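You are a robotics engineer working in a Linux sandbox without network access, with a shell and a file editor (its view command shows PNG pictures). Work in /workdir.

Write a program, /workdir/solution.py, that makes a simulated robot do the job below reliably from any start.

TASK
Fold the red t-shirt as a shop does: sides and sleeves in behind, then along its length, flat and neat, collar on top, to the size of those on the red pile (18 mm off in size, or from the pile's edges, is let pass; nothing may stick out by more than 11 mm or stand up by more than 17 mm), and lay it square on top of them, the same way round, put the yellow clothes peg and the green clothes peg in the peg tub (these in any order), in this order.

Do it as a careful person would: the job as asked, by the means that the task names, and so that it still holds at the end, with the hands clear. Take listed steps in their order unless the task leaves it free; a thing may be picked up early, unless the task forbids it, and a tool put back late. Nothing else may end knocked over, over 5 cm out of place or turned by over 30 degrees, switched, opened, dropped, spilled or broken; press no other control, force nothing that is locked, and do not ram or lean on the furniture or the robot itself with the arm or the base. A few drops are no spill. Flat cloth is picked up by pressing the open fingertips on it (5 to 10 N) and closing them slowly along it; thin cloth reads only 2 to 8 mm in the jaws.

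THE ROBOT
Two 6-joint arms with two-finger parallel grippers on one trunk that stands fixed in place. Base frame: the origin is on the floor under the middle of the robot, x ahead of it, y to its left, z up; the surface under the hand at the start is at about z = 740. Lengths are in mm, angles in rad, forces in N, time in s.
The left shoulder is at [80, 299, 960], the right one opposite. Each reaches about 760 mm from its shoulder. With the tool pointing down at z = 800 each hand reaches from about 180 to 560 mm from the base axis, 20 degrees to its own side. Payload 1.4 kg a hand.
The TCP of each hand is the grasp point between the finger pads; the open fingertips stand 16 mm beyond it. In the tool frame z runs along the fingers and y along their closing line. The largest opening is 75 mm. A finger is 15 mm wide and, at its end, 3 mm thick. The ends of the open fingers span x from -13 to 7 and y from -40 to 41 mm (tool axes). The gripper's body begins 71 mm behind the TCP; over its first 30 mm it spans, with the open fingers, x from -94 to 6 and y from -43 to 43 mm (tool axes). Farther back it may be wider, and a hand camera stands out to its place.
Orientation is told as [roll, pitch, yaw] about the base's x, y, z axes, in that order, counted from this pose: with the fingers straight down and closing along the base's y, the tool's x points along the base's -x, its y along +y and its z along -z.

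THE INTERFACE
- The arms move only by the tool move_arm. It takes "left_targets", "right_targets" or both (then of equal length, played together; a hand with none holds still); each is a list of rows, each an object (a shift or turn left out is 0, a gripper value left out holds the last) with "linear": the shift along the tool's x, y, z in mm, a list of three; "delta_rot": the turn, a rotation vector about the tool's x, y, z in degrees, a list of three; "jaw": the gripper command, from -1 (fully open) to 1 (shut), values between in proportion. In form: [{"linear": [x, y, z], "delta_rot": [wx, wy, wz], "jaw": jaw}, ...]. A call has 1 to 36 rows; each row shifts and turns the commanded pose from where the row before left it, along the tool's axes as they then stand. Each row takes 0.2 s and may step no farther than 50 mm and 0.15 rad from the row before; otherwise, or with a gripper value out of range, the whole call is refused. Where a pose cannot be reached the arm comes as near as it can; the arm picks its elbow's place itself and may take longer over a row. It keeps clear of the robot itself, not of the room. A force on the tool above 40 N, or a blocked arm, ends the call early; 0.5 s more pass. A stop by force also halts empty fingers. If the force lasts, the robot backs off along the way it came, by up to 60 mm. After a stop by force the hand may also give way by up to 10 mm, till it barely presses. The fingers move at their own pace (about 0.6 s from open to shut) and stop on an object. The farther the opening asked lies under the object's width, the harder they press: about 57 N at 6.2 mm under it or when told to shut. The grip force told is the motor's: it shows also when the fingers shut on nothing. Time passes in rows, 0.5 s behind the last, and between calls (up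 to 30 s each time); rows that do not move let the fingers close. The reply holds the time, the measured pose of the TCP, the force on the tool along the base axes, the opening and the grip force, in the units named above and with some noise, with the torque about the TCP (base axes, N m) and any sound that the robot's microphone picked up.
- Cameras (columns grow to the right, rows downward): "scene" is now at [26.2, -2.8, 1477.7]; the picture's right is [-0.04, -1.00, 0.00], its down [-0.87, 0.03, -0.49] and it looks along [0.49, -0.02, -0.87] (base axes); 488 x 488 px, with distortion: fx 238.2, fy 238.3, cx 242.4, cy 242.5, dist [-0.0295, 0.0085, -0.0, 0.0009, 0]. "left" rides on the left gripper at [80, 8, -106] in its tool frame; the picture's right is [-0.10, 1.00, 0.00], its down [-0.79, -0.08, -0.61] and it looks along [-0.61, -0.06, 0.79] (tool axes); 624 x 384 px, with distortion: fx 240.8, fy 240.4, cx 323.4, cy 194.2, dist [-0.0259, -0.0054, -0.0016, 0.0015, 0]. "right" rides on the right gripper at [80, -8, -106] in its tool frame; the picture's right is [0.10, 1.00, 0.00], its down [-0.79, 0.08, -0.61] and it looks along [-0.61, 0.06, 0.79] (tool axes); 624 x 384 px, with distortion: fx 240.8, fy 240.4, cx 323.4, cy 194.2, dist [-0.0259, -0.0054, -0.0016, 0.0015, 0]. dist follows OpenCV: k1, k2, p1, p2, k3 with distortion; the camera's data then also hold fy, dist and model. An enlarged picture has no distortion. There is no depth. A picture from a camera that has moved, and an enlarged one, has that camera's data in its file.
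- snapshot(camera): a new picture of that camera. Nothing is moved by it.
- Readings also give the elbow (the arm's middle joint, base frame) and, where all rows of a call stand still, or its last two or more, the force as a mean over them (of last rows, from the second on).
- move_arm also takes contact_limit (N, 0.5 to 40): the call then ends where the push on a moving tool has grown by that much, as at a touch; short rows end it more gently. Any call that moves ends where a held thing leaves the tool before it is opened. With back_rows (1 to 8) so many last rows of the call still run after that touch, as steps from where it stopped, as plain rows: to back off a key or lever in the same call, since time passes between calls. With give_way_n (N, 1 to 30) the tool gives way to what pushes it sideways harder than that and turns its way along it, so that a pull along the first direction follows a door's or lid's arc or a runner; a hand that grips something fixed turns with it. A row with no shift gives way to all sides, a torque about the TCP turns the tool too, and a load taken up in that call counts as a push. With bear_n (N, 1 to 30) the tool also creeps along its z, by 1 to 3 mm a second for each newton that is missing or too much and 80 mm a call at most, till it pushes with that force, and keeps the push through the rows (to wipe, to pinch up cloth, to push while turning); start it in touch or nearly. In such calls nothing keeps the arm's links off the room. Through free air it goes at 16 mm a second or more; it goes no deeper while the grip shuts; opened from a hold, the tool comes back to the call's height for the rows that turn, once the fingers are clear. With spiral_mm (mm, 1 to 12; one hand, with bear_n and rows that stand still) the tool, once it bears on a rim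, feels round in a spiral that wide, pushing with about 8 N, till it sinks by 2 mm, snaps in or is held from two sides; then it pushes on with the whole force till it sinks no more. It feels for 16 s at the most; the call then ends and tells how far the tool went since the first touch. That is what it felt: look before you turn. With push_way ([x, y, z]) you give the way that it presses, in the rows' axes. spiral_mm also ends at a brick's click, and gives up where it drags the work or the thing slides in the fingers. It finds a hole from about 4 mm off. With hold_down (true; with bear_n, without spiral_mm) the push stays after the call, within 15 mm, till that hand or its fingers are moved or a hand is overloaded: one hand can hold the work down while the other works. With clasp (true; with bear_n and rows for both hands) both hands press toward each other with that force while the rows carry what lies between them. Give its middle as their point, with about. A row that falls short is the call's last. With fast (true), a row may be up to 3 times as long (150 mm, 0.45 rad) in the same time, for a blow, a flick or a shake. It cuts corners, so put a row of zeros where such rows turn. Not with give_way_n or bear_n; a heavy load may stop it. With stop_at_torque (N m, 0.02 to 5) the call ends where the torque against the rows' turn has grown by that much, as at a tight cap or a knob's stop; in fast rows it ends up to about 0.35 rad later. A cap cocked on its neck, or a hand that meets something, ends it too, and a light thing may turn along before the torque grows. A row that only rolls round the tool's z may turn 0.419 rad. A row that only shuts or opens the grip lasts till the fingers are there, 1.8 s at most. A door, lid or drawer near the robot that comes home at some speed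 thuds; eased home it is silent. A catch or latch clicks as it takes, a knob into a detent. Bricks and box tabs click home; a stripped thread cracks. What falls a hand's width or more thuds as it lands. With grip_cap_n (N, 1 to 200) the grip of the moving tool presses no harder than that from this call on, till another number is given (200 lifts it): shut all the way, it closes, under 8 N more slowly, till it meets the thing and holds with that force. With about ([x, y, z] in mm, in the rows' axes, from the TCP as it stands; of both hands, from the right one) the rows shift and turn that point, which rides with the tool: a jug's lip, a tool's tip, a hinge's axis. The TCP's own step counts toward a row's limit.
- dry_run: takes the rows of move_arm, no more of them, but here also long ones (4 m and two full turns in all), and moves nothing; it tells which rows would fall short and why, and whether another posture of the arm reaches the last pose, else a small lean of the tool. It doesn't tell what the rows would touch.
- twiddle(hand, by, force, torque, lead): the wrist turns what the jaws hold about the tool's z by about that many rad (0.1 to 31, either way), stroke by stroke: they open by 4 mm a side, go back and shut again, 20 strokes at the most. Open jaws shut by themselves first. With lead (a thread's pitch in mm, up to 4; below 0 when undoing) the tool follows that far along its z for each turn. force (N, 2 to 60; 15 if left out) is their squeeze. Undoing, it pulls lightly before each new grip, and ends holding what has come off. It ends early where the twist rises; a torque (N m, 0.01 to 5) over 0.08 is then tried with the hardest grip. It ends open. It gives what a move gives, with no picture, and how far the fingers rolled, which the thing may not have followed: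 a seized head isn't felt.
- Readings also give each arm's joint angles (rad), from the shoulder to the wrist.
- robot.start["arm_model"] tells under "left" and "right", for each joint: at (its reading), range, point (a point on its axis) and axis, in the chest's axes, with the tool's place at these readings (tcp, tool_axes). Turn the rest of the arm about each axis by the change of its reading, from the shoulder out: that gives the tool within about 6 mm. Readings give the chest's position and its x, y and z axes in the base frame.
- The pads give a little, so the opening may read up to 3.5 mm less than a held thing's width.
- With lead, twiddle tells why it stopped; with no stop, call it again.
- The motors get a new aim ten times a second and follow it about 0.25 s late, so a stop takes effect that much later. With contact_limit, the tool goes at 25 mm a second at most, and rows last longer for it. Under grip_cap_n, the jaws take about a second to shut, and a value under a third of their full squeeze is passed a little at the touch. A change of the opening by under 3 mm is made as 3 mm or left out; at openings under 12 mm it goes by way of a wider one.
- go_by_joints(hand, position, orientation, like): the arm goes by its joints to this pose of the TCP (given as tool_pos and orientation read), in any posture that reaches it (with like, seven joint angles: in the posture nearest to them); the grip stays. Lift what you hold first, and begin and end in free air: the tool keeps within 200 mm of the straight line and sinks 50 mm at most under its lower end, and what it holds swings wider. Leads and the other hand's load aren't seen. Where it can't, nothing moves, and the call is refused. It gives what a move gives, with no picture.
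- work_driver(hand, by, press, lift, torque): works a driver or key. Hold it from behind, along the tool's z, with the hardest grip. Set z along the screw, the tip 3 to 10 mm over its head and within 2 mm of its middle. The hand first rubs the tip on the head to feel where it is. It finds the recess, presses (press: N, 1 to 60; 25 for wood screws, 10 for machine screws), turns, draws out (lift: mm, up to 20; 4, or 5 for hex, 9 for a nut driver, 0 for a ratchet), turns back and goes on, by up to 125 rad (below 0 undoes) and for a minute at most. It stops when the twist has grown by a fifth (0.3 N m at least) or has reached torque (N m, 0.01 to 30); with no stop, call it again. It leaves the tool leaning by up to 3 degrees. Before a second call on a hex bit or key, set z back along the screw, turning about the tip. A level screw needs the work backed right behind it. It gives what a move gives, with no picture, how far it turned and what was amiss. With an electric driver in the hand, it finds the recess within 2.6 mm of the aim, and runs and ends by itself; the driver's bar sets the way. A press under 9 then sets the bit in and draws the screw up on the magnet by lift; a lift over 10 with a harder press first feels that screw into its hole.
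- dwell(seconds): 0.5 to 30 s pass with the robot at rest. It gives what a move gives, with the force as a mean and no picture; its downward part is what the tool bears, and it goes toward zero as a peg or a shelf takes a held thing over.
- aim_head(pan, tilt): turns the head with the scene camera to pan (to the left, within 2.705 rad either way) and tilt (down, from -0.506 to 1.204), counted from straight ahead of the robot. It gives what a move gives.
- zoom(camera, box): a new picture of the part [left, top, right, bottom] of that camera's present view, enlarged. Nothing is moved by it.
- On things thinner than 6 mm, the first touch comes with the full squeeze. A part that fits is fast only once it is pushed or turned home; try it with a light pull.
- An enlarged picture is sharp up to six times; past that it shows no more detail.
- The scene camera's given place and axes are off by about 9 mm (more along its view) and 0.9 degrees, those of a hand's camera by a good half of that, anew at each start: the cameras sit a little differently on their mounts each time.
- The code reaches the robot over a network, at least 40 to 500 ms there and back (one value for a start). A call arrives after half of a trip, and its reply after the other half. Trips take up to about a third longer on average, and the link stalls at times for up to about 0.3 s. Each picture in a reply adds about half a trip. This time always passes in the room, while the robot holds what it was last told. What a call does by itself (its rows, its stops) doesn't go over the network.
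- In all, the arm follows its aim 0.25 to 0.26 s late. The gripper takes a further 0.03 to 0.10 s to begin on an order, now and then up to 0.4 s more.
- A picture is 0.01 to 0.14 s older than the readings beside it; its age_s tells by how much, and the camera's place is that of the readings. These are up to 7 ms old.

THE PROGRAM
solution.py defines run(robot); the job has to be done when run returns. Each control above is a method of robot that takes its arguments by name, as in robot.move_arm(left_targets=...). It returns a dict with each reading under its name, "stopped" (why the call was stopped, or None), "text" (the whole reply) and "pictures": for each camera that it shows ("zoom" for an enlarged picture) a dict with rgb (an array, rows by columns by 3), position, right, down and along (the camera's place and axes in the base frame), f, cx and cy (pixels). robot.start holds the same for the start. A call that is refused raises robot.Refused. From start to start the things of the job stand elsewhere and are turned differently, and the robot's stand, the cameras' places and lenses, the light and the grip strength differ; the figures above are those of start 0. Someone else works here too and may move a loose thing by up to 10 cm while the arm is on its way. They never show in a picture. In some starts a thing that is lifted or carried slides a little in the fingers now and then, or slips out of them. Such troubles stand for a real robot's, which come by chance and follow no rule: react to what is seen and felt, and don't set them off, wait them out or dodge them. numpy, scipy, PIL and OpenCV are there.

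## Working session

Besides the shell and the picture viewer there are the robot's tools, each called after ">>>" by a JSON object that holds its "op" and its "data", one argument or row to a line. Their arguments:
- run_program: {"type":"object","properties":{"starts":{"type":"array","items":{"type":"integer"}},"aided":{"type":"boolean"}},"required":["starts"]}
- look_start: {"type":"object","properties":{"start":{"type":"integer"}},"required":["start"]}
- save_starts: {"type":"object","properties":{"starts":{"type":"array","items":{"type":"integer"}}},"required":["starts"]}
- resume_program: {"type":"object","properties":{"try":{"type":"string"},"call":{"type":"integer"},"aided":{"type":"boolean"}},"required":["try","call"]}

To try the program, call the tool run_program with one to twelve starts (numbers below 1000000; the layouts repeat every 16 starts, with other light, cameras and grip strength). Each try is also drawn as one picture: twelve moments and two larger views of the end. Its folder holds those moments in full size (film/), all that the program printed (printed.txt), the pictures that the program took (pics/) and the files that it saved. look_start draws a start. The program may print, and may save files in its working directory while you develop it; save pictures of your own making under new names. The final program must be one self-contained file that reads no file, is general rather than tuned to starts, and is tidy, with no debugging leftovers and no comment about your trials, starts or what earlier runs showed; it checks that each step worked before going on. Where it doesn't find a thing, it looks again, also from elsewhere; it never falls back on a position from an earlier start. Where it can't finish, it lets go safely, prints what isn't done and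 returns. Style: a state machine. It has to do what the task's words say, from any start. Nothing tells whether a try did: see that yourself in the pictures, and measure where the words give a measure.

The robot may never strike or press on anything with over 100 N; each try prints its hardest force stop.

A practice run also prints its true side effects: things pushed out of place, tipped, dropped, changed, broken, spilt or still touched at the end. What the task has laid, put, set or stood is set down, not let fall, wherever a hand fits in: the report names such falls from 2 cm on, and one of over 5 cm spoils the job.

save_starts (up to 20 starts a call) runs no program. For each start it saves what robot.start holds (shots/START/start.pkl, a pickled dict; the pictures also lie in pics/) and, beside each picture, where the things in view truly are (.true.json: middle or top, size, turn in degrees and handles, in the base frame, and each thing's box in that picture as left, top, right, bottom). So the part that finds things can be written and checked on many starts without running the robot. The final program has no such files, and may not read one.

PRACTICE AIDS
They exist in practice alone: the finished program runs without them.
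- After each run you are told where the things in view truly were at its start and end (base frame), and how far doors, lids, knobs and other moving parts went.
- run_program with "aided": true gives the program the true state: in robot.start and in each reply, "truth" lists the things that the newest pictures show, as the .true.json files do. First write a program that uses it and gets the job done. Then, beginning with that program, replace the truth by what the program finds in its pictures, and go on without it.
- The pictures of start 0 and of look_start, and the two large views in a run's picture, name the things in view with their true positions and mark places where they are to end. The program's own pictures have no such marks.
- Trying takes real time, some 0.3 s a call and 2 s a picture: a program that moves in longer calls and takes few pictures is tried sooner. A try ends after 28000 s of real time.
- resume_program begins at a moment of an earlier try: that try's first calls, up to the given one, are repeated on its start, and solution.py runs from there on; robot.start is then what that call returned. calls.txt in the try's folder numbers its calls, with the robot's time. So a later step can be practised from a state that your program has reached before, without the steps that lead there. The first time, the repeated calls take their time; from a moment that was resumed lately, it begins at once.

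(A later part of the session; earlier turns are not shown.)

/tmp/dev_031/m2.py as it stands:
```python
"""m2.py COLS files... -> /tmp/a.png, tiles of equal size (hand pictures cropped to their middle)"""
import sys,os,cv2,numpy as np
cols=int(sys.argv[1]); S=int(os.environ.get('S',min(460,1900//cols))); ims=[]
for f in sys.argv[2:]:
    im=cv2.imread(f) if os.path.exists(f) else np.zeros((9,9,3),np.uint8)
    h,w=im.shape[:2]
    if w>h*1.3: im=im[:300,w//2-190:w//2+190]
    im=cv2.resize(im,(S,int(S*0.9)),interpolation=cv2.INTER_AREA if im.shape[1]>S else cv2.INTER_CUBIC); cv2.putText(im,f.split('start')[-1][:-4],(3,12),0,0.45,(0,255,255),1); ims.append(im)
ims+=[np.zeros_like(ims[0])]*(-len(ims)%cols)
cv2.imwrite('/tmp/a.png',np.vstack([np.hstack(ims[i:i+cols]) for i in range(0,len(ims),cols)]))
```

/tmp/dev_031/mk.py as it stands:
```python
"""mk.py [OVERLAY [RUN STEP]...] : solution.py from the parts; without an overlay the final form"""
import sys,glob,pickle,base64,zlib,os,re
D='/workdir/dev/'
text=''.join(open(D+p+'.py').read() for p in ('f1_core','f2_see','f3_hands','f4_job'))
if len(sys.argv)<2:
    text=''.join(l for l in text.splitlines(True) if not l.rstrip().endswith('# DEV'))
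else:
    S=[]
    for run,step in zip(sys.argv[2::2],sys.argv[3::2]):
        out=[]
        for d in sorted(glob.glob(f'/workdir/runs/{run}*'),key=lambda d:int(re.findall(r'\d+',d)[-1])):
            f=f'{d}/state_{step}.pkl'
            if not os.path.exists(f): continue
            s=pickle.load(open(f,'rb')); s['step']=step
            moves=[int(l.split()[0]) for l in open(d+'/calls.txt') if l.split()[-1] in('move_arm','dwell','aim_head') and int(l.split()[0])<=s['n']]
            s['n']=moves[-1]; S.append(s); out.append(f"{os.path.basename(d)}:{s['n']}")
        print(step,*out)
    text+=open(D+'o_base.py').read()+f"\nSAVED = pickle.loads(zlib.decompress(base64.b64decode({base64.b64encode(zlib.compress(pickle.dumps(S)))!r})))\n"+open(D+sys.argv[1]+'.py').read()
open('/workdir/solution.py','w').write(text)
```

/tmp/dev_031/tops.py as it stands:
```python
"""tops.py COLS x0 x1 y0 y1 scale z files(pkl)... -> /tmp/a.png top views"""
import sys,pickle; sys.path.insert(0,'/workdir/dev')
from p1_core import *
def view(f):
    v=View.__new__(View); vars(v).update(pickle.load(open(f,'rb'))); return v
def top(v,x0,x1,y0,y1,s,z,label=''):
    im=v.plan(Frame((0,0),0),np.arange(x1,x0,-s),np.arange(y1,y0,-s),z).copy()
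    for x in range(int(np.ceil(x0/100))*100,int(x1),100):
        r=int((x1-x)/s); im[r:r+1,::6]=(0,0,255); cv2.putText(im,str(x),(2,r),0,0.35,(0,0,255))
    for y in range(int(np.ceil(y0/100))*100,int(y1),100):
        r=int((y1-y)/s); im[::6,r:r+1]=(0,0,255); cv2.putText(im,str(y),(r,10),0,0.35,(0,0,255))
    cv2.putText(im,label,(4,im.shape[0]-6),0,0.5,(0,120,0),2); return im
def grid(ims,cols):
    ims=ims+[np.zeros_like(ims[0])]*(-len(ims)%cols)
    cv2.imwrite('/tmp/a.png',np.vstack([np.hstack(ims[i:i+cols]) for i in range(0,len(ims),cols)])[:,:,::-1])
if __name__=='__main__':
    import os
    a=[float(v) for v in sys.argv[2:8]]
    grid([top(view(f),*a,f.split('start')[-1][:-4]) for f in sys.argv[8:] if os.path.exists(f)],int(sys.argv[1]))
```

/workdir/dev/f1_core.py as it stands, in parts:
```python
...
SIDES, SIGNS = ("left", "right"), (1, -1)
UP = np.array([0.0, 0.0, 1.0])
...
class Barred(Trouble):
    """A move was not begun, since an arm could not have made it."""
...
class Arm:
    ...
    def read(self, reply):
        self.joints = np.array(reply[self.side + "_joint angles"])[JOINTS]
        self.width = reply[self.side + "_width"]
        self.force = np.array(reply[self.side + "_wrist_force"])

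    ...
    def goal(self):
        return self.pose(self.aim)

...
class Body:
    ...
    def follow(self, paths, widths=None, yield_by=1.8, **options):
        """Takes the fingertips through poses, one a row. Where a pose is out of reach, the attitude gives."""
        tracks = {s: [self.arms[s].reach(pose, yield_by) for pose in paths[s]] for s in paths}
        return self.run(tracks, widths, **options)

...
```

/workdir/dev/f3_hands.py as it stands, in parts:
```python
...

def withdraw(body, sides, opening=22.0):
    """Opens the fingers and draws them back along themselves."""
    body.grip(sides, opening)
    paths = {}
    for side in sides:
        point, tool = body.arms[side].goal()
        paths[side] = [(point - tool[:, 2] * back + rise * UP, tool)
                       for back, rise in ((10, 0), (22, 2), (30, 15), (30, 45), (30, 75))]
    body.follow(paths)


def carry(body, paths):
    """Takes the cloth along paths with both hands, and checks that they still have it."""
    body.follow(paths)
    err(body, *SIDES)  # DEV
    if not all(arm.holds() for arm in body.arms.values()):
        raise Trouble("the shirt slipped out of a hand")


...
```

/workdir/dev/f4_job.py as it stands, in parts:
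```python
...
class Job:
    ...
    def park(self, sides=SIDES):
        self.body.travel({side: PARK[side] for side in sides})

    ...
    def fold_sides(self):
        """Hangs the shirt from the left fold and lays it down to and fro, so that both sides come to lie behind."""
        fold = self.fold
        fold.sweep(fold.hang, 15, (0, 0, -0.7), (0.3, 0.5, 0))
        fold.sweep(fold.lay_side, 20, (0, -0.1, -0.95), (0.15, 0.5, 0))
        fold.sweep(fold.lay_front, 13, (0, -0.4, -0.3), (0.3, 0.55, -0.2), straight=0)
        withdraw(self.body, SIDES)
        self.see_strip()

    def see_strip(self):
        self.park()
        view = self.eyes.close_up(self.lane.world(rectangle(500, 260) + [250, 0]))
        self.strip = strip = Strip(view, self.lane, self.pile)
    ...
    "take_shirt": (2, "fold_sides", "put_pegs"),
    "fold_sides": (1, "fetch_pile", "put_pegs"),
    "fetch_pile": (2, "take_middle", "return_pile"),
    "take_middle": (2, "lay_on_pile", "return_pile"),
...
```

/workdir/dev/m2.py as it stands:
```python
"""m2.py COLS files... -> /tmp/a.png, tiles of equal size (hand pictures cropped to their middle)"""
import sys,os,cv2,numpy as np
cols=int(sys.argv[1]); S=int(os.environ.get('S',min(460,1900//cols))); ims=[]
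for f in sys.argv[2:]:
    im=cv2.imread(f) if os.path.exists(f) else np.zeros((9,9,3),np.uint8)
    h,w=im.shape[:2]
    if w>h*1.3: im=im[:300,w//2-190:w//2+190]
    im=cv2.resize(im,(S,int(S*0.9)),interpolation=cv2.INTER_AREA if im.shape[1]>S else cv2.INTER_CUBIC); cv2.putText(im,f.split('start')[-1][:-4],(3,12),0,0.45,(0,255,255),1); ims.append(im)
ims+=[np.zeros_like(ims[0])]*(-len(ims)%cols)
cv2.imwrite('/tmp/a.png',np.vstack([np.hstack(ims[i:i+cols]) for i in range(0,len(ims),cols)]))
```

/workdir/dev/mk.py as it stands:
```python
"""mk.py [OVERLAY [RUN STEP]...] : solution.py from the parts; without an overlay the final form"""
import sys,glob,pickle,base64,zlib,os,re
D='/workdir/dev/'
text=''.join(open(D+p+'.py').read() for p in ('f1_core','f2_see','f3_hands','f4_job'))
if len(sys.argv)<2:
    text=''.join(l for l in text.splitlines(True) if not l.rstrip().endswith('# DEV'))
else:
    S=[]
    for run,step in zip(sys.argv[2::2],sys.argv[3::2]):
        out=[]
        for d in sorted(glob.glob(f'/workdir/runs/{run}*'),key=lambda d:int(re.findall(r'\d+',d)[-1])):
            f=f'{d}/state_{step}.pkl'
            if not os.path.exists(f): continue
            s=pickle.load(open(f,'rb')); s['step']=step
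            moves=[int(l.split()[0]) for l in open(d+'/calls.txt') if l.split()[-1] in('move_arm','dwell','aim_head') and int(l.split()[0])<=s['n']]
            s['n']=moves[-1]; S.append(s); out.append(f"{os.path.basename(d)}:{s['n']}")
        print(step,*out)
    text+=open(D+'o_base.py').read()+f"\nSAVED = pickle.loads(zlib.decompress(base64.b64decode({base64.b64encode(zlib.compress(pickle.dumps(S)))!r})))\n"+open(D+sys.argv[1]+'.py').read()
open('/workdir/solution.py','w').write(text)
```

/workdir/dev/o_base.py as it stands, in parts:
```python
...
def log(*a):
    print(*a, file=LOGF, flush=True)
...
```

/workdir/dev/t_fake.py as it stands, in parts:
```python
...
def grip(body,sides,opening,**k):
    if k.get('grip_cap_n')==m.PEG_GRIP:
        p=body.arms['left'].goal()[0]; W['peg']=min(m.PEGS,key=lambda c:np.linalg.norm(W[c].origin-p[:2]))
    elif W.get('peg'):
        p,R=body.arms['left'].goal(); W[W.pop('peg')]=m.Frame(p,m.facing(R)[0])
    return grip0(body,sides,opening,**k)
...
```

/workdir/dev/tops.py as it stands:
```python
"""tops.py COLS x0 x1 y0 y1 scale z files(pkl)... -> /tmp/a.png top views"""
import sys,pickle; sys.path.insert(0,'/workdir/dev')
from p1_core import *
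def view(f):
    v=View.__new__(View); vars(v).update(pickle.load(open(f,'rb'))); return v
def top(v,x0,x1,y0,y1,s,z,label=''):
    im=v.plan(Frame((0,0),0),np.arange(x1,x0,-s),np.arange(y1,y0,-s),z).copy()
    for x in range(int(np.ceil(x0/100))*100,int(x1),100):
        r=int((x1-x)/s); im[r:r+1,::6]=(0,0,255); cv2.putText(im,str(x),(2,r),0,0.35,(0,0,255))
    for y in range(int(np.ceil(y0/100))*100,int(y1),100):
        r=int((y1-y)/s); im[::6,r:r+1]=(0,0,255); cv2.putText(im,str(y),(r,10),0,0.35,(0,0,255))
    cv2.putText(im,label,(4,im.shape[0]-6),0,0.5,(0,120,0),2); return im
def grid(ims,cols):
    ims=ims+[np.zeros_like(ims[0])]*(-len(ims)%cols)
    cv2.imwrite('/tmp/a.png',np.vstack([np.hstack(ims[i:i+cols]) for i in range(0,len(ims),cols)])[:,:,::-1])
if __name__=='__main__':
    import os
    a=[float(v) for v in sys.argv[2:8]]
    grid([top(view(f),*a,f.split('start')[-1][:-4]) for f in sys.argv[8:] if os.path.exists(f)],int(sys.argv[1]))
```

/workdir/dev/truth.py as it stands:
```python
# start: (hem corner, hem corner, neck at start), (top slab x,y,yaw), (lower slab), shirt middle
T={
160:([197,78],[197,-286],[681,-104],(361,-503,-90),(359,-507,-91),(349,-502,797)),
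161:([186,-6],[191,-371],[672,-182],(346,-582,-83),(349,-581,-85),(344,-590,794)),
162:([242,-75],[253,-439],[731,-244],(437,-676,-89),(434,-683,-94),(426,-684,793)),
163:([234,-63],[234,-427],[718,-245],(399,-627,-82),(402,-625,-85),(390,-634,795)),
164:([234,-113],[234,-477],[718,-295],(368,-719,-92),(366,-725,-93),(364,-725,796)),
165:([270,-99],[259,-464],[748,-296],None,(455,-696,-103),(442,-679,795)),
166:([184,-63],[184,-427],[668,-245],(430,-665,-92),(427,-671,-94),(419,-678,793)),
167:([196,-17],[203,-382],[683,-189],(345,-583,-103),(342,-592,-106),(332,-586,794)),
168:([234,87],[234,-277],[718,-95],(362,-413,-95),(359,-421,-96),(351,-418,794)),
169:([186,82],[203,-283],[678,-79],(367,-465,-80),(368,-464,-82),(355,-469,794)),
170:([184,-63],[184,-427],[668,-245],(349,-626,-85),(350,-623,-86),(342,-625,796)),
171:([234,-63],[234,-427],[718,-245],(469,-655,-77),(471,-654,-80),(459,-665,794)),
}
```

```bash
cd /workdir; cat dev/onpile.py dev/sides.py dev/fin.py; ls runs/043_start181 runs/042_start165; grep -E "TOP|REL" runs/043_start181/log.txt runs/043_start172/log.txt
```

```text
"""onpile.py RUN [GLOB] [z] -> top views in the pile's frame (as the program saw it)"""
import sys,re,glob,os; sys.path.insert(0,'/workdir/dev')
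from tops import *
run=sys.argv[1]; name=sys.argv[2] if len(sys.argv)>2 else 'v*_load'; z=float(sys.argv[3]) if len(sys.argv)>3 else 793; ims=[]
only=os.environ.get('ONLY','').split()
for d in sorted(glob.glob(f'/workdir/runs/{run}*'),key=lambda d:int(re.findall(r'\d+',d)[-1])):
    fs=sorted(glob.glob(f'{d}/{name}.pkl')); st=f'{d}/state_check_shirt.pkl'
    if only and d.split('start')[-1] not in only: continue
    if not fs or not os.path.exists(st): continue
    p=pickle.load(open(st,'rb'))['job']['pile'][1]; F=Frame(p['origin'],p['angle']); s=float(os.environ.get('S',0.75))
    im=view(fs[0]).plan(F,np.arange(170,-170,-s),np.arange(160,-160,-s),z).copy()
    for g,c in ((0,(0,0,255)),(18,(0,160,0))):
        cv2.rectangle(im,(int((160-107.5-g)/s),int((170-122-g)/s)),(int((160+107.5+g)/s),int((170+122+g)/s)),c,1)
    cv2.putText(im,d.split('start')[-1],(4,16),0,0.6,(0,0,0),2); ims.append(im)
grid(ims,min(int(os.environ.get('C',4)),len(ims)))
"""sides.py RUN NAME: side views, rectified onto the pile's middle plane"""
import sys,re,glob,os; sys.path.insert(0,'/workdir/dev')
from tops import *
ims=[]
for d in sorted(glob.glob(f'/workdir/runs/{sys.argv[1]}*'),key=lambda d:int(re.findall(r'\d+',d)[-1])):
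    f=f'{d}/{sys.argv[2]}.pkl'
    if not os.path.exists(f): continue
    p=pickle.load(open(f'{d}/state_check_shirt.pkl','rb'))['job']['pile'][1]; F=Frame(p['origin'],p['angle']); v=view(f); s=0.6
    us,zs=np.arange(190,-190,-s),np.arange(850,715,-s); U,Z=np.meshgrid(us,zs)
    P=np.dstack([F.world(np.stack([U,0*U+float(os.environ.get('V',40))],-1)),Z]); px=v.project(P).astype(np.float32)
    im=cv2.remap(v.rgb,px[...,0],px[...,1],cv2.INTER_CUBIC)
    for z in (781,802,819): im[int((850-z)/s),::6]=(0,0,255)
    cv2.putText(im,d.split('start')[-1]+f' cam z {v.place[2]:.0f}',(4,16),0,0.6,(0,0,0),2); ims.append(im)
grid(ims,3)
"""fin.py RUN [z]: last close-up of the pile of final-form runs, rectified in the true pile frame"""
import sys,re,glob,os,json,importlib.util; sys.path.insert(0,'/workdir/dev')
import numpy as np,cv2
from truth import T
src=''.join(l for p in ('f1_core','f2_see') for l in open(f'/workdir/dev/{p}.py') if not l.rstrip().endswith('# DEV')); exec(src)
def pic(f):
    p=json.load(open(f[:-4]+'.json')); p['rgb']=cv2.imread(f)[:,:,::-1].copy(); p['position']=np.array(p['position']); return p
def grid(ims,cols,name='/tmp/a.png'):
    ims=ims+[np.zeros_like(ims[0])]*(-len(ims)%cols)
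    cv2.imwrite(name,np.vstack([np.hstack(ims[i:i+cols]) for i in range(0,len(ims),cols)])[:,:,::-1])
def load(d):
    S=int(d.split('start')[-1]); a,b,neck,top,low,mid=T[S]; hem=np.mean([a,b],axis=0); sh=Frame(hem,bearing(neck-hem))
    zs=sorted(glob.glob(d+'/pics/*zoom.png')); e=Eyes.__new__(Eyes); e.shift,e.spin=np.zeros(3),np.eye(3)
    e.fit_scene(e.scene_view(pic(zs[0])),sh)
    t=top or low; F=Frame(t[:2],np.radians(t[2]+90))
    views=[e.scene_view(pic(f)) for f in zs]
    good=[v for v in views if (np.abs(v.project([at(F.world(c),790) for c in rectangle(270,240)])/v.rgb.shape[0]-0.5)<0.5).all() and find_load(v,F) is not None and np.linalg.norm(find_load(v,F).points.mean(0)-PILE_PRINT)<30]
    return S,F,good,views,mid
if __name__=='__main__':
  z=float(sys.argv[2]) if len(sys.argv)>2 else 789; s=float(os.environ.get('S',0.75)); ims=[]; only=os.environ.get('ONLY','').split()
  for d in sorted(glob.glob(f'/workdir/runs/{sys.argv[1]}*')):
    if only and d.split('start')[-1] not in only: continue
    S,F,good,_,mid=load(d); v=good[-1]
    im=v.plan(F,np.arange(170,-170,-s),np.arange(160,-160,-s),z).copy()
    for g,c in ((0,(0,0,255)),(18,(0,160,0))):
        cv2.rectangle(im,(int((160-107.5-g)/s),int((170-122-g)/s)),(int((160+107.5+g)/s),int((170+122+g)/s)),c,1)
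    cv2.putText(im,str(S),(4,16),0,0.6,(0,0,0),2); ims.append(im)
    o=F.local(cloth_outline(v,z)); print(S,len(good),'outline',o.min(0).round(),o.max(0).round(),'print',find_load(v,F).points.mean(0).round(),'middle',F.local(mid).round())
  grid(ims,min(4,len(ims)))
runs/042_start165:
calls.txt
film
film.png
pics
printed.txt
solution.py

runs/043_start181:
aboveL.jpg
aboveL.pkl
aboveR.jpg
aboveR.pkl
c2.jpg
c2.pkl
c3.jpg
c3.pkl
calls.txt
close.jpg
close.pkl
film
film.png
log.txt
pics
printed.txt
side1.jpg
side1.pkl
solution.py
state_calibrate.pkl
state_check_shirt.pkl
state_clear_lane.pkl
state_end.pkl
state_fetch_pile.pkl
state_fold_sides.pkl
state_lay_on_pile.pkl
state_return_pile.pkl
state_survey.pkl
state_take_middle.pkl
state_take_shirt.pkl
v01_spread_shirt.jpg
v01_spread_shirt.pkl
v02_pile.jpg
v02_pile.pkl
v03_tub.jpg
v03_tub.pkl
v04_green_peg.jpg
v04_green_peg.pkl
v05_yellow_peg.jpg
v05_yellow_peg.pkl
v06_green_peg.jpg
v06_green_peg.pkl
v07_green_peg.jpg
v07_green_peg.pkl
v08_strip.jpg
v08_strip.pkl
v09_pile.jpg
v09_pile.pkl
v10_pile.jpg
v10_pile.pkl
v11_shirts_print.jpg
v11_shirts_print.pkl
v12_load.jpg
v12_load.pkl
v13_pile.jpg
v13_pile.pkl
v14_pile.jpg
v14_pile.pkl
v15_pile.jpg
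v15_pile.pkl
v16_pile.jpg
v16_pile.pkl
v17_pile.jpg
v17_pile.pkl
runs/043_start181/log.txt:TOP laid 830.0
runs/043_start181/log.txt:REL laid centre [-3, 6, 794] corners [[103, -103, 797], [126, 106, 775], [-92, 122, 795], [-98, -86, 802]] own [[134, 86, 782], [102, -81, 788], [24, 41, 799], [32, -25, 795]] neck [110, 4, 783]
runs/043_start181/log.txt:TOP end 828.0
runs/043_start181/log.txt:REL end centre [-2, 0, 794] corners [[128, 102, 777], [-89, 116, 801], [-98, -92, 801], [104, -109, 797]] own [[134, 82, 780], [103, -88, 788], [26, 35, 799], [32, -32, 794]] neck [113, -3, 784]
runs/043_start172/log.txt:TOP laid 822.0
runs/043_start172/log.txt:REL laid centre [-9, 6, 795] corners [[111, -87, 798], [91, 117, 773], [-107, 114, 801], [-106, -90, 819]] own [[103, 19, 785], [99, -45, 787], [45, 22, 795], [38, -18, 809]] neck [108, 13, 788]
runs/043_start172/log.txt:TOP end 822.0
runs/043_start172/log.txt:REL end centre [-10, 4, 795] corners [[88, 117, 774], [-108, 110, 800], [-106, -93, 818], [112, -89, 796]] own [[102, 19, 785], [99, -46, 788], [45, 21, 795], [38, -20, 808]] neck [108, 13, 787]
```

```bash
cd /workdir/dev; python3 - <<'E'
import re
p='f3_hands.py'; s=open(p).read()
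a=s.index('def withdraw('); b=s.index('def carry(')
s=s[:a]+'''def withdraw(body, opening=22.0):
    """Opens both hands and draws them back along their fingers; less far where the arms would meet."""
    body.grip(SIDES, opening)
    way = ((10, 0), (22, 2), (30, 15), (30, 45), (30, 75))
    goals = {side: arm.goal() for side, arm in body.arms.items()}
    for shares in ((1, 1), (0.5, 1), (0, 1), (0, 0)):
        paths = {s: [(point - share * back * tool[:, 2] + rise * UP, tool) for back, rise in way]
                 for (s, (point, tool)), share in zip(goals.items(), shares)}
        try:
            body.follow(paths)
        except Barred:
            log('barred withdraw', shares)  # DEV
            continue
        return
    raise Barred("the hands cannot leave the shirt")


'''+s[b:]
open(p,'w').write(s)
p='f4_job.py'; s=open(p).read()
s=s.replace('''        withdraw(self.body, SIDES)
        self.see_strip()

    def see_strip(self):
        self.park()
''','''        withdraw(self.body)

    def check_strip(self):
        """Measures the shirt with its sides folded in."""
        self.park()
''')
s=s.replace('''    "fold_sides": (1, "fetch_pile", "put_pegs"),
''','''    "fold_sides": (1, "check_strip", "check_strip"),
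    "check_strip": (1, "fetch_pile", "put_pegs"),
''')
open(p,'w').write(s)
E
grep -n "see_strip\|withdraw\|fold_sides" *.py | grep -v "^e[0-9]" | head -20; cat o_base.py | head -120
```

```text
f3_hands.py:79:def withdraw(body, opening=22.0):
f3_hands.py:90:            log('barred withdraw', shares)  # DEV
f4_job.py:191:    def fold_sides(self):
f4_job.py:197:        withdraw(self.body)
f4_job.py:410:    "take_shirt": (2, "fold_sides", "put_pegs"),
f4_job.py:411:    "fold_sides": (1, "check_strip", "check_strip"),
lanev.py:7:    st=f'{d}/state_fold_sides.pkl'
o_cyc.py:42:def fold_sides(self):
o_cyc.py:50:    withdraw(self.body, SIDES)
o_cyc.py:51:    self.see_strip()
o_cyc.py:52:Job.fold_sides = fold_sides
o_lay.py:17:def fold_sides(job):
o_lay.py:32:    withdraw(job.body, SIDES)
o_lay.py:33:    job.see_strip()
o_lay.py:34:Job.fold_sides = fold_sides
o_lay2.py:20:def fold_sides(job):
o_lay2.py:33:    withdraw(job.body, SIDES)
o_lay2.py:34:    job.see_strip()
o_lay2.py:35:Job.fold_sides = fold_sides
t_bow.py:8:    fs=sorted(glob.glob(f'{d}/v*_strip.pkl')); st=f'{d}/state_fold_sides.pkl'


# ================================================================ DEV
import pickle, time, base64, zlib, traceback
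np.set_printoptions(precision=1, suppress=True, linewidth=200)
LOGF = open('log.txt', 'a'); JOB = []; COUNT = [0]
def log(*a):
    print(*a, file=LOGF, flush=True)
class Spy:
    def __init__(self, robot):
        self._r = robot; self.start = robot.start; self.Refused = robot.Refused; self.n = 0; self.t = robot.start.get('time_s', 0); self.seen = {}; self.piles = {}; self.note(robot.start.get('truth'))
    def note(self, truth):
        for t in truth or []:
            old = self.seen.get(t['name'])
            if old and 'peg' in t['name'] and 'centre' in t and np.linalg.norm(np.subtract(old['centre'], t['centre'])) > 4: log('      moved', t['name'], old['centre'], t['centre'], t.get('yaw'), t.get('tilt'))
            self.seen[t['name']] = t
            if 'folded' in t['name']: self.piles[t['centre'][2] > 760] = t
    def __getattr__(self, name):
        f = getattr(self._r, name)
        def g(**k):
            r = f(**k); self.n += 1
            if name == 'dry_run' and 'every row' in r['text']: return r
            rows = max([len(v) for kk, v in k.items() if kk.endswith('targets')] + [0])
            opts = {kk: v for kk, v in k.items() if not kk.endswith('targets')}
            t = r.get('time_s', self.t); self.t = t
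            extra = [l for l in r['text'].split('\n') if not l.startswith(('left_', 'right_', 'left joints', 'right joints', 'chest', 'head', 'time_s', 'truth'))]
            st = ''
            if 'left_width' in r and name in ('move_arm', 'dwell', 'go_by_joints'):
                st = ' '.join(f"{s[0]}:w{r[s+'_width']} F{r[s+'_wrist_force']}" for s in SIDES if s + '_targets' in k or name != 'move_arm')
            log(f"  #{self.n} t={t} {name} {rows or ''} {opts or ''} {st} {r['stopped'] or ''} {' | '.join(extra)[:300] if name not in ('snapshot','zoom') else ''}")
            self.note(r.get('truth'))
            return r
        return g
def save_view(name, v):
    cv2.imwrite(name + '.jpg', v.rgb[:, :, ::-1], [cv2.IMWRITE_JPEG_QUALITY, 93]); pickle.dump(vars(v), open(name + '.pkl', 'wb'))
def err(body, *sides):
    for side in sides:
        a = body.arms[side]; p, R = a.pose(); g, G = a.goal()
        log(f"{side} at {p} err {p-g} w {a.width} tool z {R[:,2]*100}")
def true_frame(job, t, turn=0):
    T0 = job.true0; S = getattr(job, 'shirt0', None) or job.shirt or T0
    return S.place(T0.relate(Frame(t['centre'], np.radians(t['yaw'] + turn))))
def seen(name, view, found):
    job = JOB[0]; R = job.body.robot; COUNT[0] += 1; tag = f"v{COUNT[0]:02d}_{name.replace(' ', '_').replace(chr(39), '')}"; save_view(tag, view); s = ''
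    t = R.piles.get(True) if name == 'pile' else R.seen.get({'tub': 'peg tub'}.get(name, name.replace(' peg', ' clothes peg')))
    if t and found is not None and 'yaw' in t and job.true0:
        e = true_frame(job, t, 90 * (name == 'pile')).relate(found); s = f"ERR {e.origin} {np.degrees(wrap(2 * e.angle) / 2):.1f}"
    if name in ('strip', 'load') and 'red t-shirt' in R.seen and job.true0:
        t = R.seen['red t-shirt']; F = found if name == 'strip' else job.pile; f = lambda p: np.r_[F.local(job.shirt0.world(job.true0.local(np.array(p)))), p[2]].round().astype(int).tolist()
        s = f"top_z {t['top_z']} neck {f(t['neck']) if t.get('neck') else None} own {[f(p) for p in t.get('own_corners', [])]}"
    if name == 'pile': s += ' ' + str([(p['centre'][:2], p['yaw']) for k, p in sorted(R.piles.items(), reverse=True)])
    log('seen', tag, 'scene' if view.place[2] > 1400 else 'hand', found if not isinstance(found, Frame) else f"{found.origin} {np.degrees(found.angle):.1f}", s)
def shot(job, name, hands=(), box=((190, 90), (700, 90), (190, -400), (700, -400))):
    save_view(name, job.eyes.close_up(np.array(box), 20))
    for s in hands: save_view(name + s, job.eyes.hand_view(s))
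    t = job.body.robot.seen.get('red t-shirt')
    if t: log(name, 'truth', 'top', t['top_z'], 'neck', t.get('neck'), 'own', np.array(t.get('own_corners', 0)).astype(int).tolist())
def pack(v):
    if isinstance(v, Outline): return None
    if isinstance(v, (Frame, Strip, Hold, SideFold)): return ('@' + type(v).__name__, {k: pack(x) for k, x in vars(v).items() if k != 'body'})
    return {k: pack(x) for k, x in v.items()} if isinstance(v, dict) else v
def unpack(v, body):
    if isinstance(v, tuple) and len(v) == 2 and isinstance(v[0], str) and v[0][0] == '@':
        o = object.__new__(globals()[v[0][1:]]); vars(o).update(unpack(v[1], body))
        if v[0] in ('@Hold', '@SideFold'): o.body = body
        return o
    return {k: unpack(x, body) for k, x in v.items()} if isinstance(v, dict) else v
def mark(job, name):
    state = dict(arms={s: dict(vars(a)) for s, a in job.body.arms.items()}, eyes=(job.eyes.shift, job.eyes.spin), n=job.body.robot.n,
                 job=pack({k: v for k, v in vars(job).items() if k not in ('body', 'eyes', 'left', 'right')}))
    pickle.dump(state, open('state_' + name + '.pkl', 'wb')); log('=====', name, job.body.robot.n, job.body.robot.t, 'wall', int(time.time()) % 100000)
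HEMS = [(197,-104),(188,-188),(248,-257),(234,-245),(234,-295),(264,-282),(184,-245),(200,-200),(234,-95),(194,-100),(184,-245),(234,-245),(284,-195),(234,-245),(192,-98),(256,-90)]
def layout_of(robot):
    T = {t['name']: t for t in robot.start.get('truth') or []}
    if not T: return -1
    C = np.array(T['red t-shirt']['own_corners'])[:2, :2].mean(0)
    c = [i for i, h in enumerate(HEMS) if np.linalg.norm(C - h) < 3]
    if set(c) == {9, 14}: return min(c, key=lambda i: np.linalg.norm(C - HEMS[i]))
    if len(c) > 1:
        g = T['green clothes peg']['centre'][0] if 'green clothes peg' in T else 0
        c = [{342: 3, 269: 11, 379: 13, 281: 6, 301: 10}[min((342, 269, 379, 281, 301), key=lambda v: abs(v - g))]]
    return c[0] if c else -1
def run(robot):
    robot = Spy(robot); job = Job(robot); JOB[:] = [job]; state, failures = 'calibrate', 0; job.true0 = None; job.lay = -1
    if robot.start['time_s'] < 1:
        t = robot.seen.get('red t-shirt'); job.lay = layout_of(robot)
        if t: hem = np.array(t['own_corners'])[:2, :2].mean(0); job.true0 = Frame(hem, bearing(np.array(t['neck'][:2]) - hem))
    else:
        saved = min(SAVED, key=lambda s: sum(np.abs(s['arms'][h]['joints'] - np.array(robot.start[h + '_joint angles'])[JOINTS]).sum() for h in SIDES))
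        for h in SIDES: vars(job.body.arms[h]).update(saved['arms'][h])
        job.eyes.shift, job.eyes.spin = saved['eyes']; robot.n = saved['n']; vars(job).update(unpack(saved['job'], job.body)); state = saved['step']; job.eyes.scene()
    setup(job)
    while state:
        tries, following, fallback = STATES[state]
        try:
            mark(job, state); getattr(job, state)()
            if state == 'calibrate': job.shirt0 = job.shirt
            after(job, state)
            state, failures = following, 0
        except (Trouble, robot.Refused) as trouble:
            print(f"{state}: {str(trouble)[:150]}"); log('TROUBLE', state, trouble); log(traceback.format_exc()[-600:]); save_view('trouble_' + state, job.eyes.scene())
            job.let_go()
            state, failures = (state, failures + 1) if failures + 1 < tries else (fallback, 0)
    mark(job, 'end'); job.let_go()
    print('t', robot.t, 'undone', list(job.undone))
def after(job, state): pass
def hook(*a): pass
```

```bash
cd /workdir/dev; python3 mk.py o_plain; timeout 500 python3 t_fake.py 5 2>&1 | tail -8; python3 mk.py o_lane
```

```text
5
t 244.39999999999586 undone []
```

>>> {"op": "run_program", "data": {
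  "starts": [197,213,229,261],
  "aided": true
}}

```text
start 197: the program ran to its end; ended at 350 s after 250 calls; force stops 0; side effects: none; picture: runs/045_start197/film.png
truly, at the start (base frame, mm): red t-shirt middle [524.0, -289.0, 742.0], its own corners (two of the hem, then the upper outer ends) [[270.0, -99.0, 742.0], [259.0, -464.0, 743.0], [642.0, -567.0, 743.0], [659.0, -19.0, 742.0]], the middle of its top edge [748.0, -296.0, 742.0], 100% lying open; yellow clothes peg middle [337.0, 168.0, 748.0], turned -113.0 degrees; tub top [535.0, 90.0, 744.0], turned -90.0 degrees; green clothes peg middle [391.0, 12.0, 748.0], turned 108.0 degrees; peg tub middle [535.0, 90.0, 760.0], turned -90.0 degrees
truly, at the end (base frame, mm): red t-shirt middle [457.0, -684.0, 792.0], its own corners (two of the hem, then the upper outer ends) [[598.0, -601.0, 782.0], [561.0, -786.0, 793.0], [496.0, -657.0, 786.0], [510.0, -705.0, 799.0]], the middle of its top edge [572.0, -704.0, 783.0], 29% lying open; yellow clothes peg middle [337.0, 168.0, 748.0], turned -113.0 degrees; tub top [535.0, 90.0, 744.0], turned -90.0 degrees; green clothes peg middle [390.0, 49.0, 748.0], turned 178.0 degrees; folded red t-shirt middle [461.0, -692.0, 771.0], turned -99.0 degrees; folded red t-shirt middle [461.0, -693.0, 750.0], turned -101.0 degrees; peg tub middle [535.0, 90.0, 760.0], turned -90.0 degrees
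t 349.5 undone ['yellow', 'green']

start 213: the program ran to its end; ended at 315 s after 258 calls; force stops 0; side effects: none; picture: runs/045_start213/film.png
truly, at the start (base frame, mm): red t-shirt middle [524.0, -289.0, 742.0], its own corners (two of the hem, then the upper outer ends) [[270.0, -99.0, 742.0], [259.0, -464.0, 743.0], [642.0, -567.0, 743.0], [659.0, -19.0, 742.0]], the middle of its top edge [748.0, -296.0, 742.0], 100% lying open; yellow clothes peg middle [337.0, 168.0, 748.0], turned -113.0 degrees; tub top [535.0, 90.0, 744.0], turned -90.0 degrees; green clothes peg middle [391.0, 12.0, 748.0], turned 108.0 degrees; peg tub middle [535.0, 90.0, 760.0], turned -90.0 degrees
truly, at the end (base frame, mm): red t-shirt middle [445.0, -686.0, 791.0], its own corners (two of the hem, then the upper outer ends) [[586.0, -584.0, 750.0], [549.0, -808.0, 790.0], [490.0, -656.0, 787.0], [491.0, -716.0, 794.0]], the middle of its top edge [550.0, -735.0, 784.0], 30% lying open; yellow clothes peg middle [337.0, 168.0, 748.0], turned -113.0 degrees; tub top [535.0, 90.0, 744.0], turned -90.0 degrees; green clothes peg middle [381.0, 50.0, 748.0], turned 179.0 degrees; folded red t-shirt middle [452.0, -693.0, 771.0], turned -103.0 degrees; folded red t-shirt middle [454.0, -692.0, 750.0], turned -108.0 degrees; peg tub middle [535.0, 90.0, 760.0], turned -90.0 degrees
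check_shirt: the shirt does not lie square on the pile
t 315.4 undone ['yellow', 'shirt', 'green']

start 229: the program ran to its end; ended at 309 s after 257 calls; force stops 0; side effects: none; picture: runs/045_start229/film.png
truly, at the start (base frame, mm): red t-shirt middle [524.0, -289.0, 742.0], its own corners (two of the hem, then the upper outer ends) [[270.0, -99.0, 742.0], [259.0, -464.0, 743.0], [642.0, -567.0, 743.0], [659.0, -19.0, 742.0]], the middle of its top edge [748.0, -296.0, 742.0], 100% lying open; yellow clothes peg middle [337.0, 168.0, 748.0], turned -113.0 degrees; tub top [535.0, 90.0, 744.0], turned -90.0 degrees; green clothes peg middle [391.0, 12.0, 748.0], turned 108.0 degrees; peg tub middle [535.0, 90.0, 760.0], turned -90.0 degrees
truly, at the end (base frame, mm): red t-shirt middle [452.0, -687.0, 795.0], its own corners (two of the hem, then the upper outer ends) [[597.0, -660.0, 794.0], [545.0, -776.0, 787.0], [497.0, -676.0, 794.0], [490.0, -723.0, 805.0]], the middle of its top edge [564.0, -723.0, 786.0], 28% lying open; yellow clothes peg middle [337.0, 168.0, 748.0], turned -113.0 degrees; tub top [535.0, 90.0, 744.0], turned -90.0 degrees; green clothes peg middle [394.0, 48.0, 748.0], turned 179.0 degrees; folded red t-shirt middle [459.0, -692.0, 771.0], turned -104.0 degrees; folded red t-shirt middle [456.0, -699.0, 750.0], turned -107.0 degrees; peg tub middle [535.0, 90.0, 760.0], turned -90.0 degrees
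t 308.5 undone ['green', 'yellow']

start 261: the program ran to its end; ended at 322 s after 251 calls; force stops 0; side effects: none; picture: runs/045_start261/film.png
truly, at the start (base frame, mm): red t-shirt middle [524.0, -289.0, 742.0], its own corners (two of the hem, then the upper outer ends) [[270.0, -99.0, 742.0], [259.0, -464.0, 743.0], [642.0, -567.0, 743.0], [659.0, -19.0, 742.0]], the middle of its top edge [748.0, -296.0, 742.0], 100% lying open; yellow clothes peg middle [337.0, 168.0, 748.0], turned -113.0 degrees; tub top [535.0, 90.0, 744.0], turned -90.0 degrees; green clothes peg middle [391.0, 12.0, 748.0], turned 108.0 degrees; peg tub middle [535.0, 90.0, 760.0], turned -90.0 degrees
truly, at the end (base frame, mm): red t-shirt middle [446.0, -685.0, 795.0], its own corners (two of the hem, then the upper outer ends) [[595.0, -656.0, 783.0], [531.0, -785.0, 792.0], [498.0, -687.0, 791.0], [485.0, -713.0, 796.0]], the middle of its top edge [555.0, -701.0, 787.0], 28% lying open; yellow clothes peg middle [337.0, 168.0, 748.0], turned -113.0 degrees; tub top [535.0, 90.0, 744.0], turned -90.0 degrees; green clothes peg middle [393.0, 51.0, 748.0], turned 177.0 degrees; folded red t-shirt middle [455.0, -690.0, 771.0], turned -104.0 degrees; folded red t-shirt middle [455.0, -694.0, 750.0], turned -108.0 degrees; peg tub middle [535.0, 90.0, 760.0], turned -90.0 degrees
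t 321.6 undone ['yellow', 'green']
```

```bash
cd /workdir/dev; for d in ../runs/045_*; do echo $d; grep -E "TOP|REL|barred|strip widths|packet" $d/log.txt; done; python3 onpile.py 045 'v*_load' 797; cp /tmp/a.png /tmp/b.png; python3 m2.py 4 ../runs/045_*/v*_strip.jpg; cp /tmp/a.png /tmp/c.png
```

```text
../runs/045_start197
barred withdraw (1, 1)
barred withdraw (0.5, 1)
strip widths [228.2 197.4] length 484.05695854702816 484.43935517660935 edges [ 103.7 -107.6]
packet [-124.5 -115.8] [126.1 128.7] [250.6 244.4] print [-36.3   9. ]
TOP laid 813.0
REL laid centre [-6, 8, 792] corners [[104, -102, 805], [113, 123, 767], [-112, 107, 800], [-112, -97, 800]] own [[123, 109, 782], [113, -76, 793], [29, 42, 786], [51, -4, 800]] neck [110, 6, 784]
TOP end 812.0
REL end centre [-5, 7, 792] corners [[111, 125, 767], [-112, 106, 788], [-112, -100, 799], [104, -102, 805]] own [[121, 111, 782], [113, -77, 793], [29, 40, 786], [50, -5, 799]] neck [112, 6, 783]
../runs/045_start213
barred withdraw (1, 1)
strip widths [221.9 196. ] length 486.75420031905225 488.1705587955067 edges [ 101.6 -103.8]
packet [-128.6 -122. ] [121.6 144.3] [250.2 266.3] print [-42.    8.5]
TOP laid 824.0
REL laid centre [-8, 10, 791] corners [[112, -107, 792], [111, 136, 755], [-107, 121, 785], [-102, -92, 802]] own [[111, 136, 755], [119, -86, 792], [28, 48, 787], [42, -10, 794]] neck [102, -16, 783]
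TOP end 820.0
REL end centre [-8, 5, 791] corners [[106, 136, 750], [-108, 116, 792], [-109, -91, 801], [112, -112, 788]] own [[106, 136, 750], [120, -90, 790], [29, 45, 787], [43, -14, 794]] neck [105, -19, 784]
../runs/045_start229
barred withdraw (1, 1)
barred withdraw (0.5, 1)
strip widths [232.6 202.4] length 482.3410346604987 482.60285057800655 edges [ 106.9 -109.6]
packet [-118.6 -112.8] [129.7 115.2] [248.4 228.1] print [-36.1   6.8]
TOP laid 816.0
REL laid centre [-9, 6, 795] corners [[102, -100, 796], [105, 107, 792], [-98, 117, 805], [-115, -97, 801]] own [[126, 67, 795], [103, -59, 787], [33, 27, 794], [37, -20, 805]] neck [109, -3, 786]
TOP end 816.0
REL end centre [-8, 3, 795] corners [[118, 89, 784], [-105, 107, 798], [-115, -102, 799], [103, -102, 793]] own [[126, 64, 794], [104, -61, 787], [33, 25, 794], [38, -23, 805]] neck [109, -5, 786]
../runs/045_start261
barred withdraw (1, 1)
strip widths [227. 209.] length 485.11993771563476 486.22710809711515 edges [ 109.2 -109. ]
packet [-125.1 -118.5] [123.7 127.2] [248.8 245.8] print [-42.1  13.5]
TOP laid 820.0
REL laid centre [-10, 8, 795] corners [[103, -81, 805], [122, 102, 780], [-111, 114, 791], [-116, -98, 814]] own [[127, 70, 782], [97, -68, 792], [41, 18, 792], [35, -10, 797]] neck [98, 20, 787]
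TOP end 820.0
REL end centre [-10, 3, 795] corners [[123, 99, 783], [-109, 112, 795], [-118, -102, 813], [102, -88, 806]] own [[128, 67, 783], [97, -74, 792], [41, 13, 791], [35, -15, 796]] neck [100, 14, 787]
```

View /tmp/b.png

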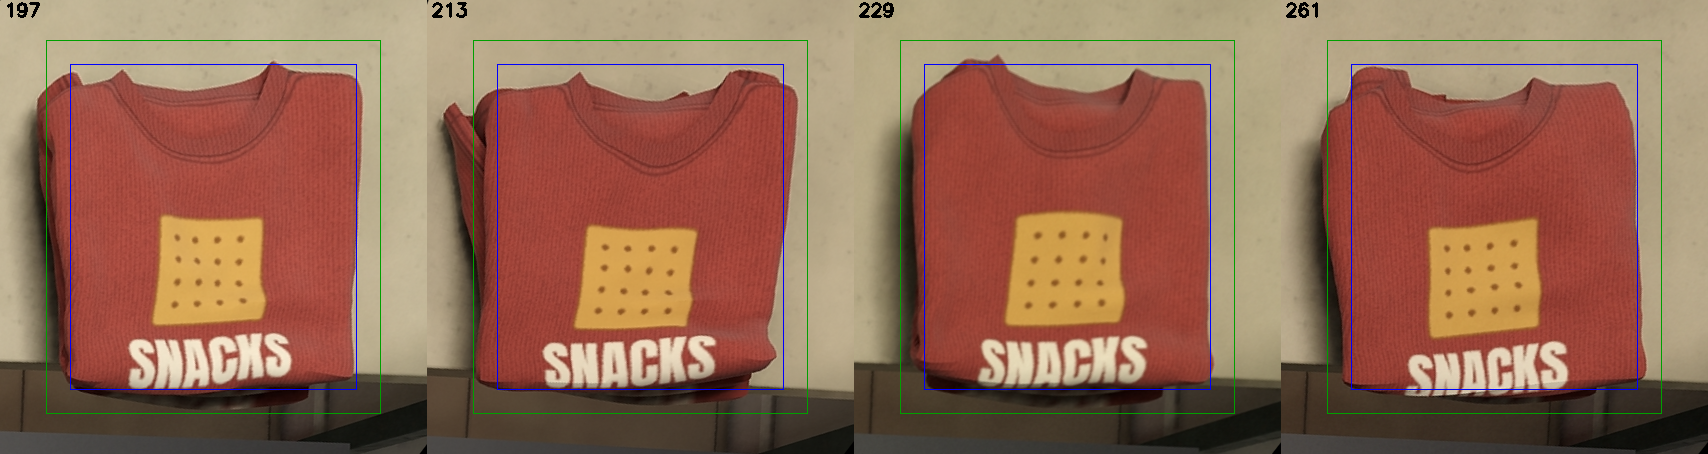

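View /tmp/c.png

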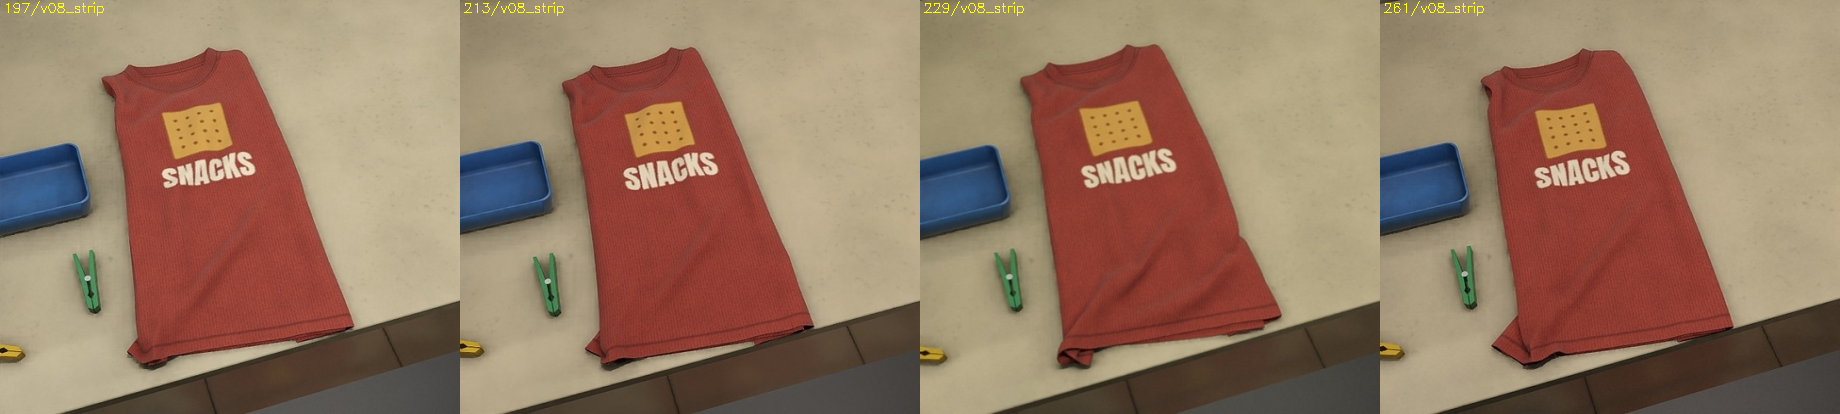

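```bash
cd /workdir; for d in runs/045_start197 runs/045_start213 runs/045_start229 runs/043_start181 runs/044_start188 runs/044_start204 runs/043_start172 runs/044_start195 runs/044_start196 runs/044_start198 runs/044_start185; do echo "== $d"; awk '/===== take_shirt/,/===== (fetch_pile|check_strip)/' $d/log.txt | grep -E "^left at|pinch left|closed left|barred" | cut -c1-150; done; ls -d runs/03[5-9]_* runs/04[01]_* | awk -F start '{ if ($2%16==5) print $0}'
```

```text
== runs/045_start197
pinch left [ 302.  -181.2  744.2] [-24.4  14.3]
closed left [-2.  -0.6  1. ] 4.3 [-2.7  5.   7.7]
left at [ 298.1   38.9 1138. ] err [ 8.1 -1.1 -2.4] w 2.7 tool z [ 16.6 -67.1 -72.3]
left at [ 264.  -217.   957.6] err [ 5.4  3.  -7.4] w 2.7 tool z [ 13.6 -81.2 -56.8]
left at [296.1  -2.8 757.1] err [ 6.3 -7.6  4. ] w 2.5 tool z [-40.5 -25.6 -87.8]
barred withdraw (1, 1)
barred withdraw (0.5, 1)
== runs/045_start213
pinch left [ 298.7 -181.5  744.2] [-25.3  14.3]
closed left [-2.3  0.6  1.6] 3.1 [-1.8  4.2  8.2]
left at [ 290.8   36.3 1139. ] err [ 6.6  1.6 -1.4] w 2.9 tool z [ 16.8 -67.1 -72.3]
left at [ 260.2 -221.8  956.9] err [ 5.   3.9 -8.1] w 2.9 tool z [ 14.3 -80.9 -57. ]
left at [289.2  -7.5 756.5] err [ 4.9 -7.   3.4] w 2.9 tool z [-40.7 -25.9 -87.6]
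barred withdraw (1, 1)
== runs/045_start229
pinch left [ 295.9 -182.2  744.2] [-24.8  14.3]
closed left [-0.4  7.3  0.9] 2.4 [1.8 0.9 9.6]
pinch left [ 299.9 -182.4  744.2] [-24.8  14.3]
closed left [ 2.5 12.7  1.1] 3.5 [ 0.8 -0.1 11.8]
left at [ 299.7   39.2 1136.6] err [10.4  1.6 -3.7] w 3.1 tool z [ 16.6 -66.7 -72.6]
left at [ 266.5 -218.7  957.1] err [ 8.2  3.8 -7.9] w 3.1 tool z [ 14.4 -80.8 -57.2]
left at [295.3  -4.9 756.8] err [ 6.1 -7.2  3.8] w 3.1 tool z [-40.3 -25.8 -87.8]
barred withdraw (1, 1)
barred withdraw (0.5, 1)
== runs/043_start181
pinch left [ 299.1 -182.7  744.2] [-24.8  14.3]
closed left [-2.1  0.3  1. ] 2.9 [-1.4  0.5  8.7]
left at [ 256.6   24.9 1140.1] err [ 4.8 -1.3 -0.3] w 2.6 tool z [ 19.8 -66.4 -72.1]
left at [ 242.  -230.9  955.7] err [ 5.8  4.4 -9.3] w 2.6 tool z [ 18.7 -79.7 -57.4]
left at [260.3 -13.9 755.5] err [ 6.6 -5.   2.4] w 2.6 tool z [-38.4 -26.4 -88.5]
== runs/044_start188
pinch left [300.6 -88.5 742.5] [ 1.3 -0. ]
closed left [-5.1  0.   1.3] 5.0 [-0.5  0.2 10.7]
left at [ 274.4   64.3 1133.7] err [ 6.   2.3 -6.6] w 2.7 tool z [ -1.2 -65.5 -75.6]
left at [ 249.1 -195.8  959.7] err [ 4.9  3.1 -5.3] w 2.7 tool z [ -5.6 -80.2 -59.5]
left at [272.4  18.6 756.8] err [ 3.3 -8.1  3.7] w 2.5 tool z [-40.3 -26.5 -87.6]
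== runs/044_start204
pinch left [302.5 -86.5 742.5] [ 1.6 -0. ]
closed left [-3.6  1.   1.5] 4.8 [-2.4  3.3  8.1]
left at [ 280.1   59.6 1133.9] err [ 8.6  1.1 -6.4] w 4.5 tool z [ -1.3 -65.7 -75.3]
left at [ 251.9 -202.   962.7] err [ 5.8  0.2 -2.4] w 4.3 tool z [ -5.8 -80.6 -58.9]
left at [275.7  17.1 755.8] err [ 3.6 -6.2  2.8] w 2.7 tool z [-40.8 -26.  -87.5]
== runs/043_start172
pinch left [302.1 -87.1 742.5] [ 1.7 -0. ]
closed left [-5.2  0.8  1.1] 4.5 [-1.6  1.6  8.9]
left at [ 272.3   62.1 1135.8] err [ 7.4  1.1 -4.4] w 4.2 tool z [ -1.1 -65.6 -75.5]
left at [ 249.  -198.6  960.4] err [ 6.7  1.5 -4.5] w 4.1 tool z [ -4.8 -80.6 -59. ]
left at [269.   22.  756.6] err [ 3.1 -3.7  3.7] w 4.1 tool z [-40.2 -25.4 -88. ]
== runs/044_start195
pinch left [ 258.8 -141.3  743.5] [ 0.7 -8.6]
closed left [-2.  -1.8  0.9] 3.1 [ 2.6 -4.1  9.4]
left at [ 225.1   48.1 1135. ] err [ 7.   2.2 -5.4] w 2.8 tool z [ -8.8 -67.8 -72.9]
left at [ 219.8 -214.3  958.8] err [ 3.2  1.8 -6.2] w 2.8 tool z [-13.6 -79.5 -59.1]
left at [226.5   5.8 754.2] err [ 4.5 -5.   1.1] w 2.8 tool z [-37.6 -29.1 -88. ]
== runs/044_start196
pinch left [ 243.1 -193.1  743.5] [27.1 -8.6]
closed left [-2.1  1.3  2.7] 2.1 [ 2.  -3.  10.7]
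pinch left [ 243.1 -193.1  743.5] [32.8 -8.6]
closed left [ 3.4 -4.   1.2] 5.9 [-1.8  4.2  8.1]
left at [ 214.    11.7 1137.1] err [ 2.5  0.3 -3.2] w 3.4 tool z [-11.1 -66.  -74.3]
left at [ 215.  -247.2  957.8] err [ 4.1  3.4 -7.3] w 3.4 tool z [-11.7 -83.3 -54.1]
left at [218.1 -28.5 756.2] err [ 2.7 -4.9  3. ] w 3.4 tool z [-38.5 -29.1 -87.6]
== runs/044_start198
pinch left [ 210.5 -143.9  745.9] [ 11.5 -28.6]
closed left [-1.3  0.3  1.6] 5.0 [-0.2  0.4  8.4]
left at [ 235.    44.3 1138.9] err [ 3.5 -0.9 -2.2] w 3.0 tool z [-21.9 -77.  -59.9]
left at [ 235.7 -215.8  956. ] err [ 4.8  1.  -9. ] w 3.0 tool z [-43.9 -74.9 -49.6]
left at [233.7   6.  755.7] err [-1.7 -4.1  2.6] w 2.9 tool z [-39.9 -28.8 -87.1]
== runs/044_start185
pinch left [212.   10.1 745.9] [  4.4 -28.6]
closed left [-1.   1.4  3.1] 5.9 [-1.5  0.4  8.6]
pinch left [212.   10.1 745.9] [ 10.1 -28.6]
closed left [1.4 0.5 2.6] 3.5 [ 0.   0.3 11. ]
left at [ 235.2   43.3 1138.5] err [ 7.6 -1.8 -2.3] w 3.5 tool z [-21.1 -76.  -61.5]
left at [ 235.5 -217.   957.3] err [ 8.4 -0.2 -7.8] w 3.5 tool z [-43.9 -73.4 -51.9]
left at [233.5   2.6 758.1] err [ 2.  -7.5  4.9] w 3.5 tool z [-39.  -30.3 -86.9]
runs/036_start85
runs/037_start5
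runs/038_start5
runs/039_start133
runs/040_start149
runs/041_start149
```

```bash
cd /workdir/dev; python3 m2.py 4 ../runs/043_start181/v*_strip.jpg ../runs/043_start181/v*_load.jpg ../runs/043_start181/close.jpg ../runs/043_start181/side1.jpg ../runs/044_start188/v*_strip.jpg ../runs/044_start204/v*_strip.jpg ../runs/043_start172/v*_strip.jpg ../runs/044_start196/v*_strip.jpg
```

```text
(no output)
```

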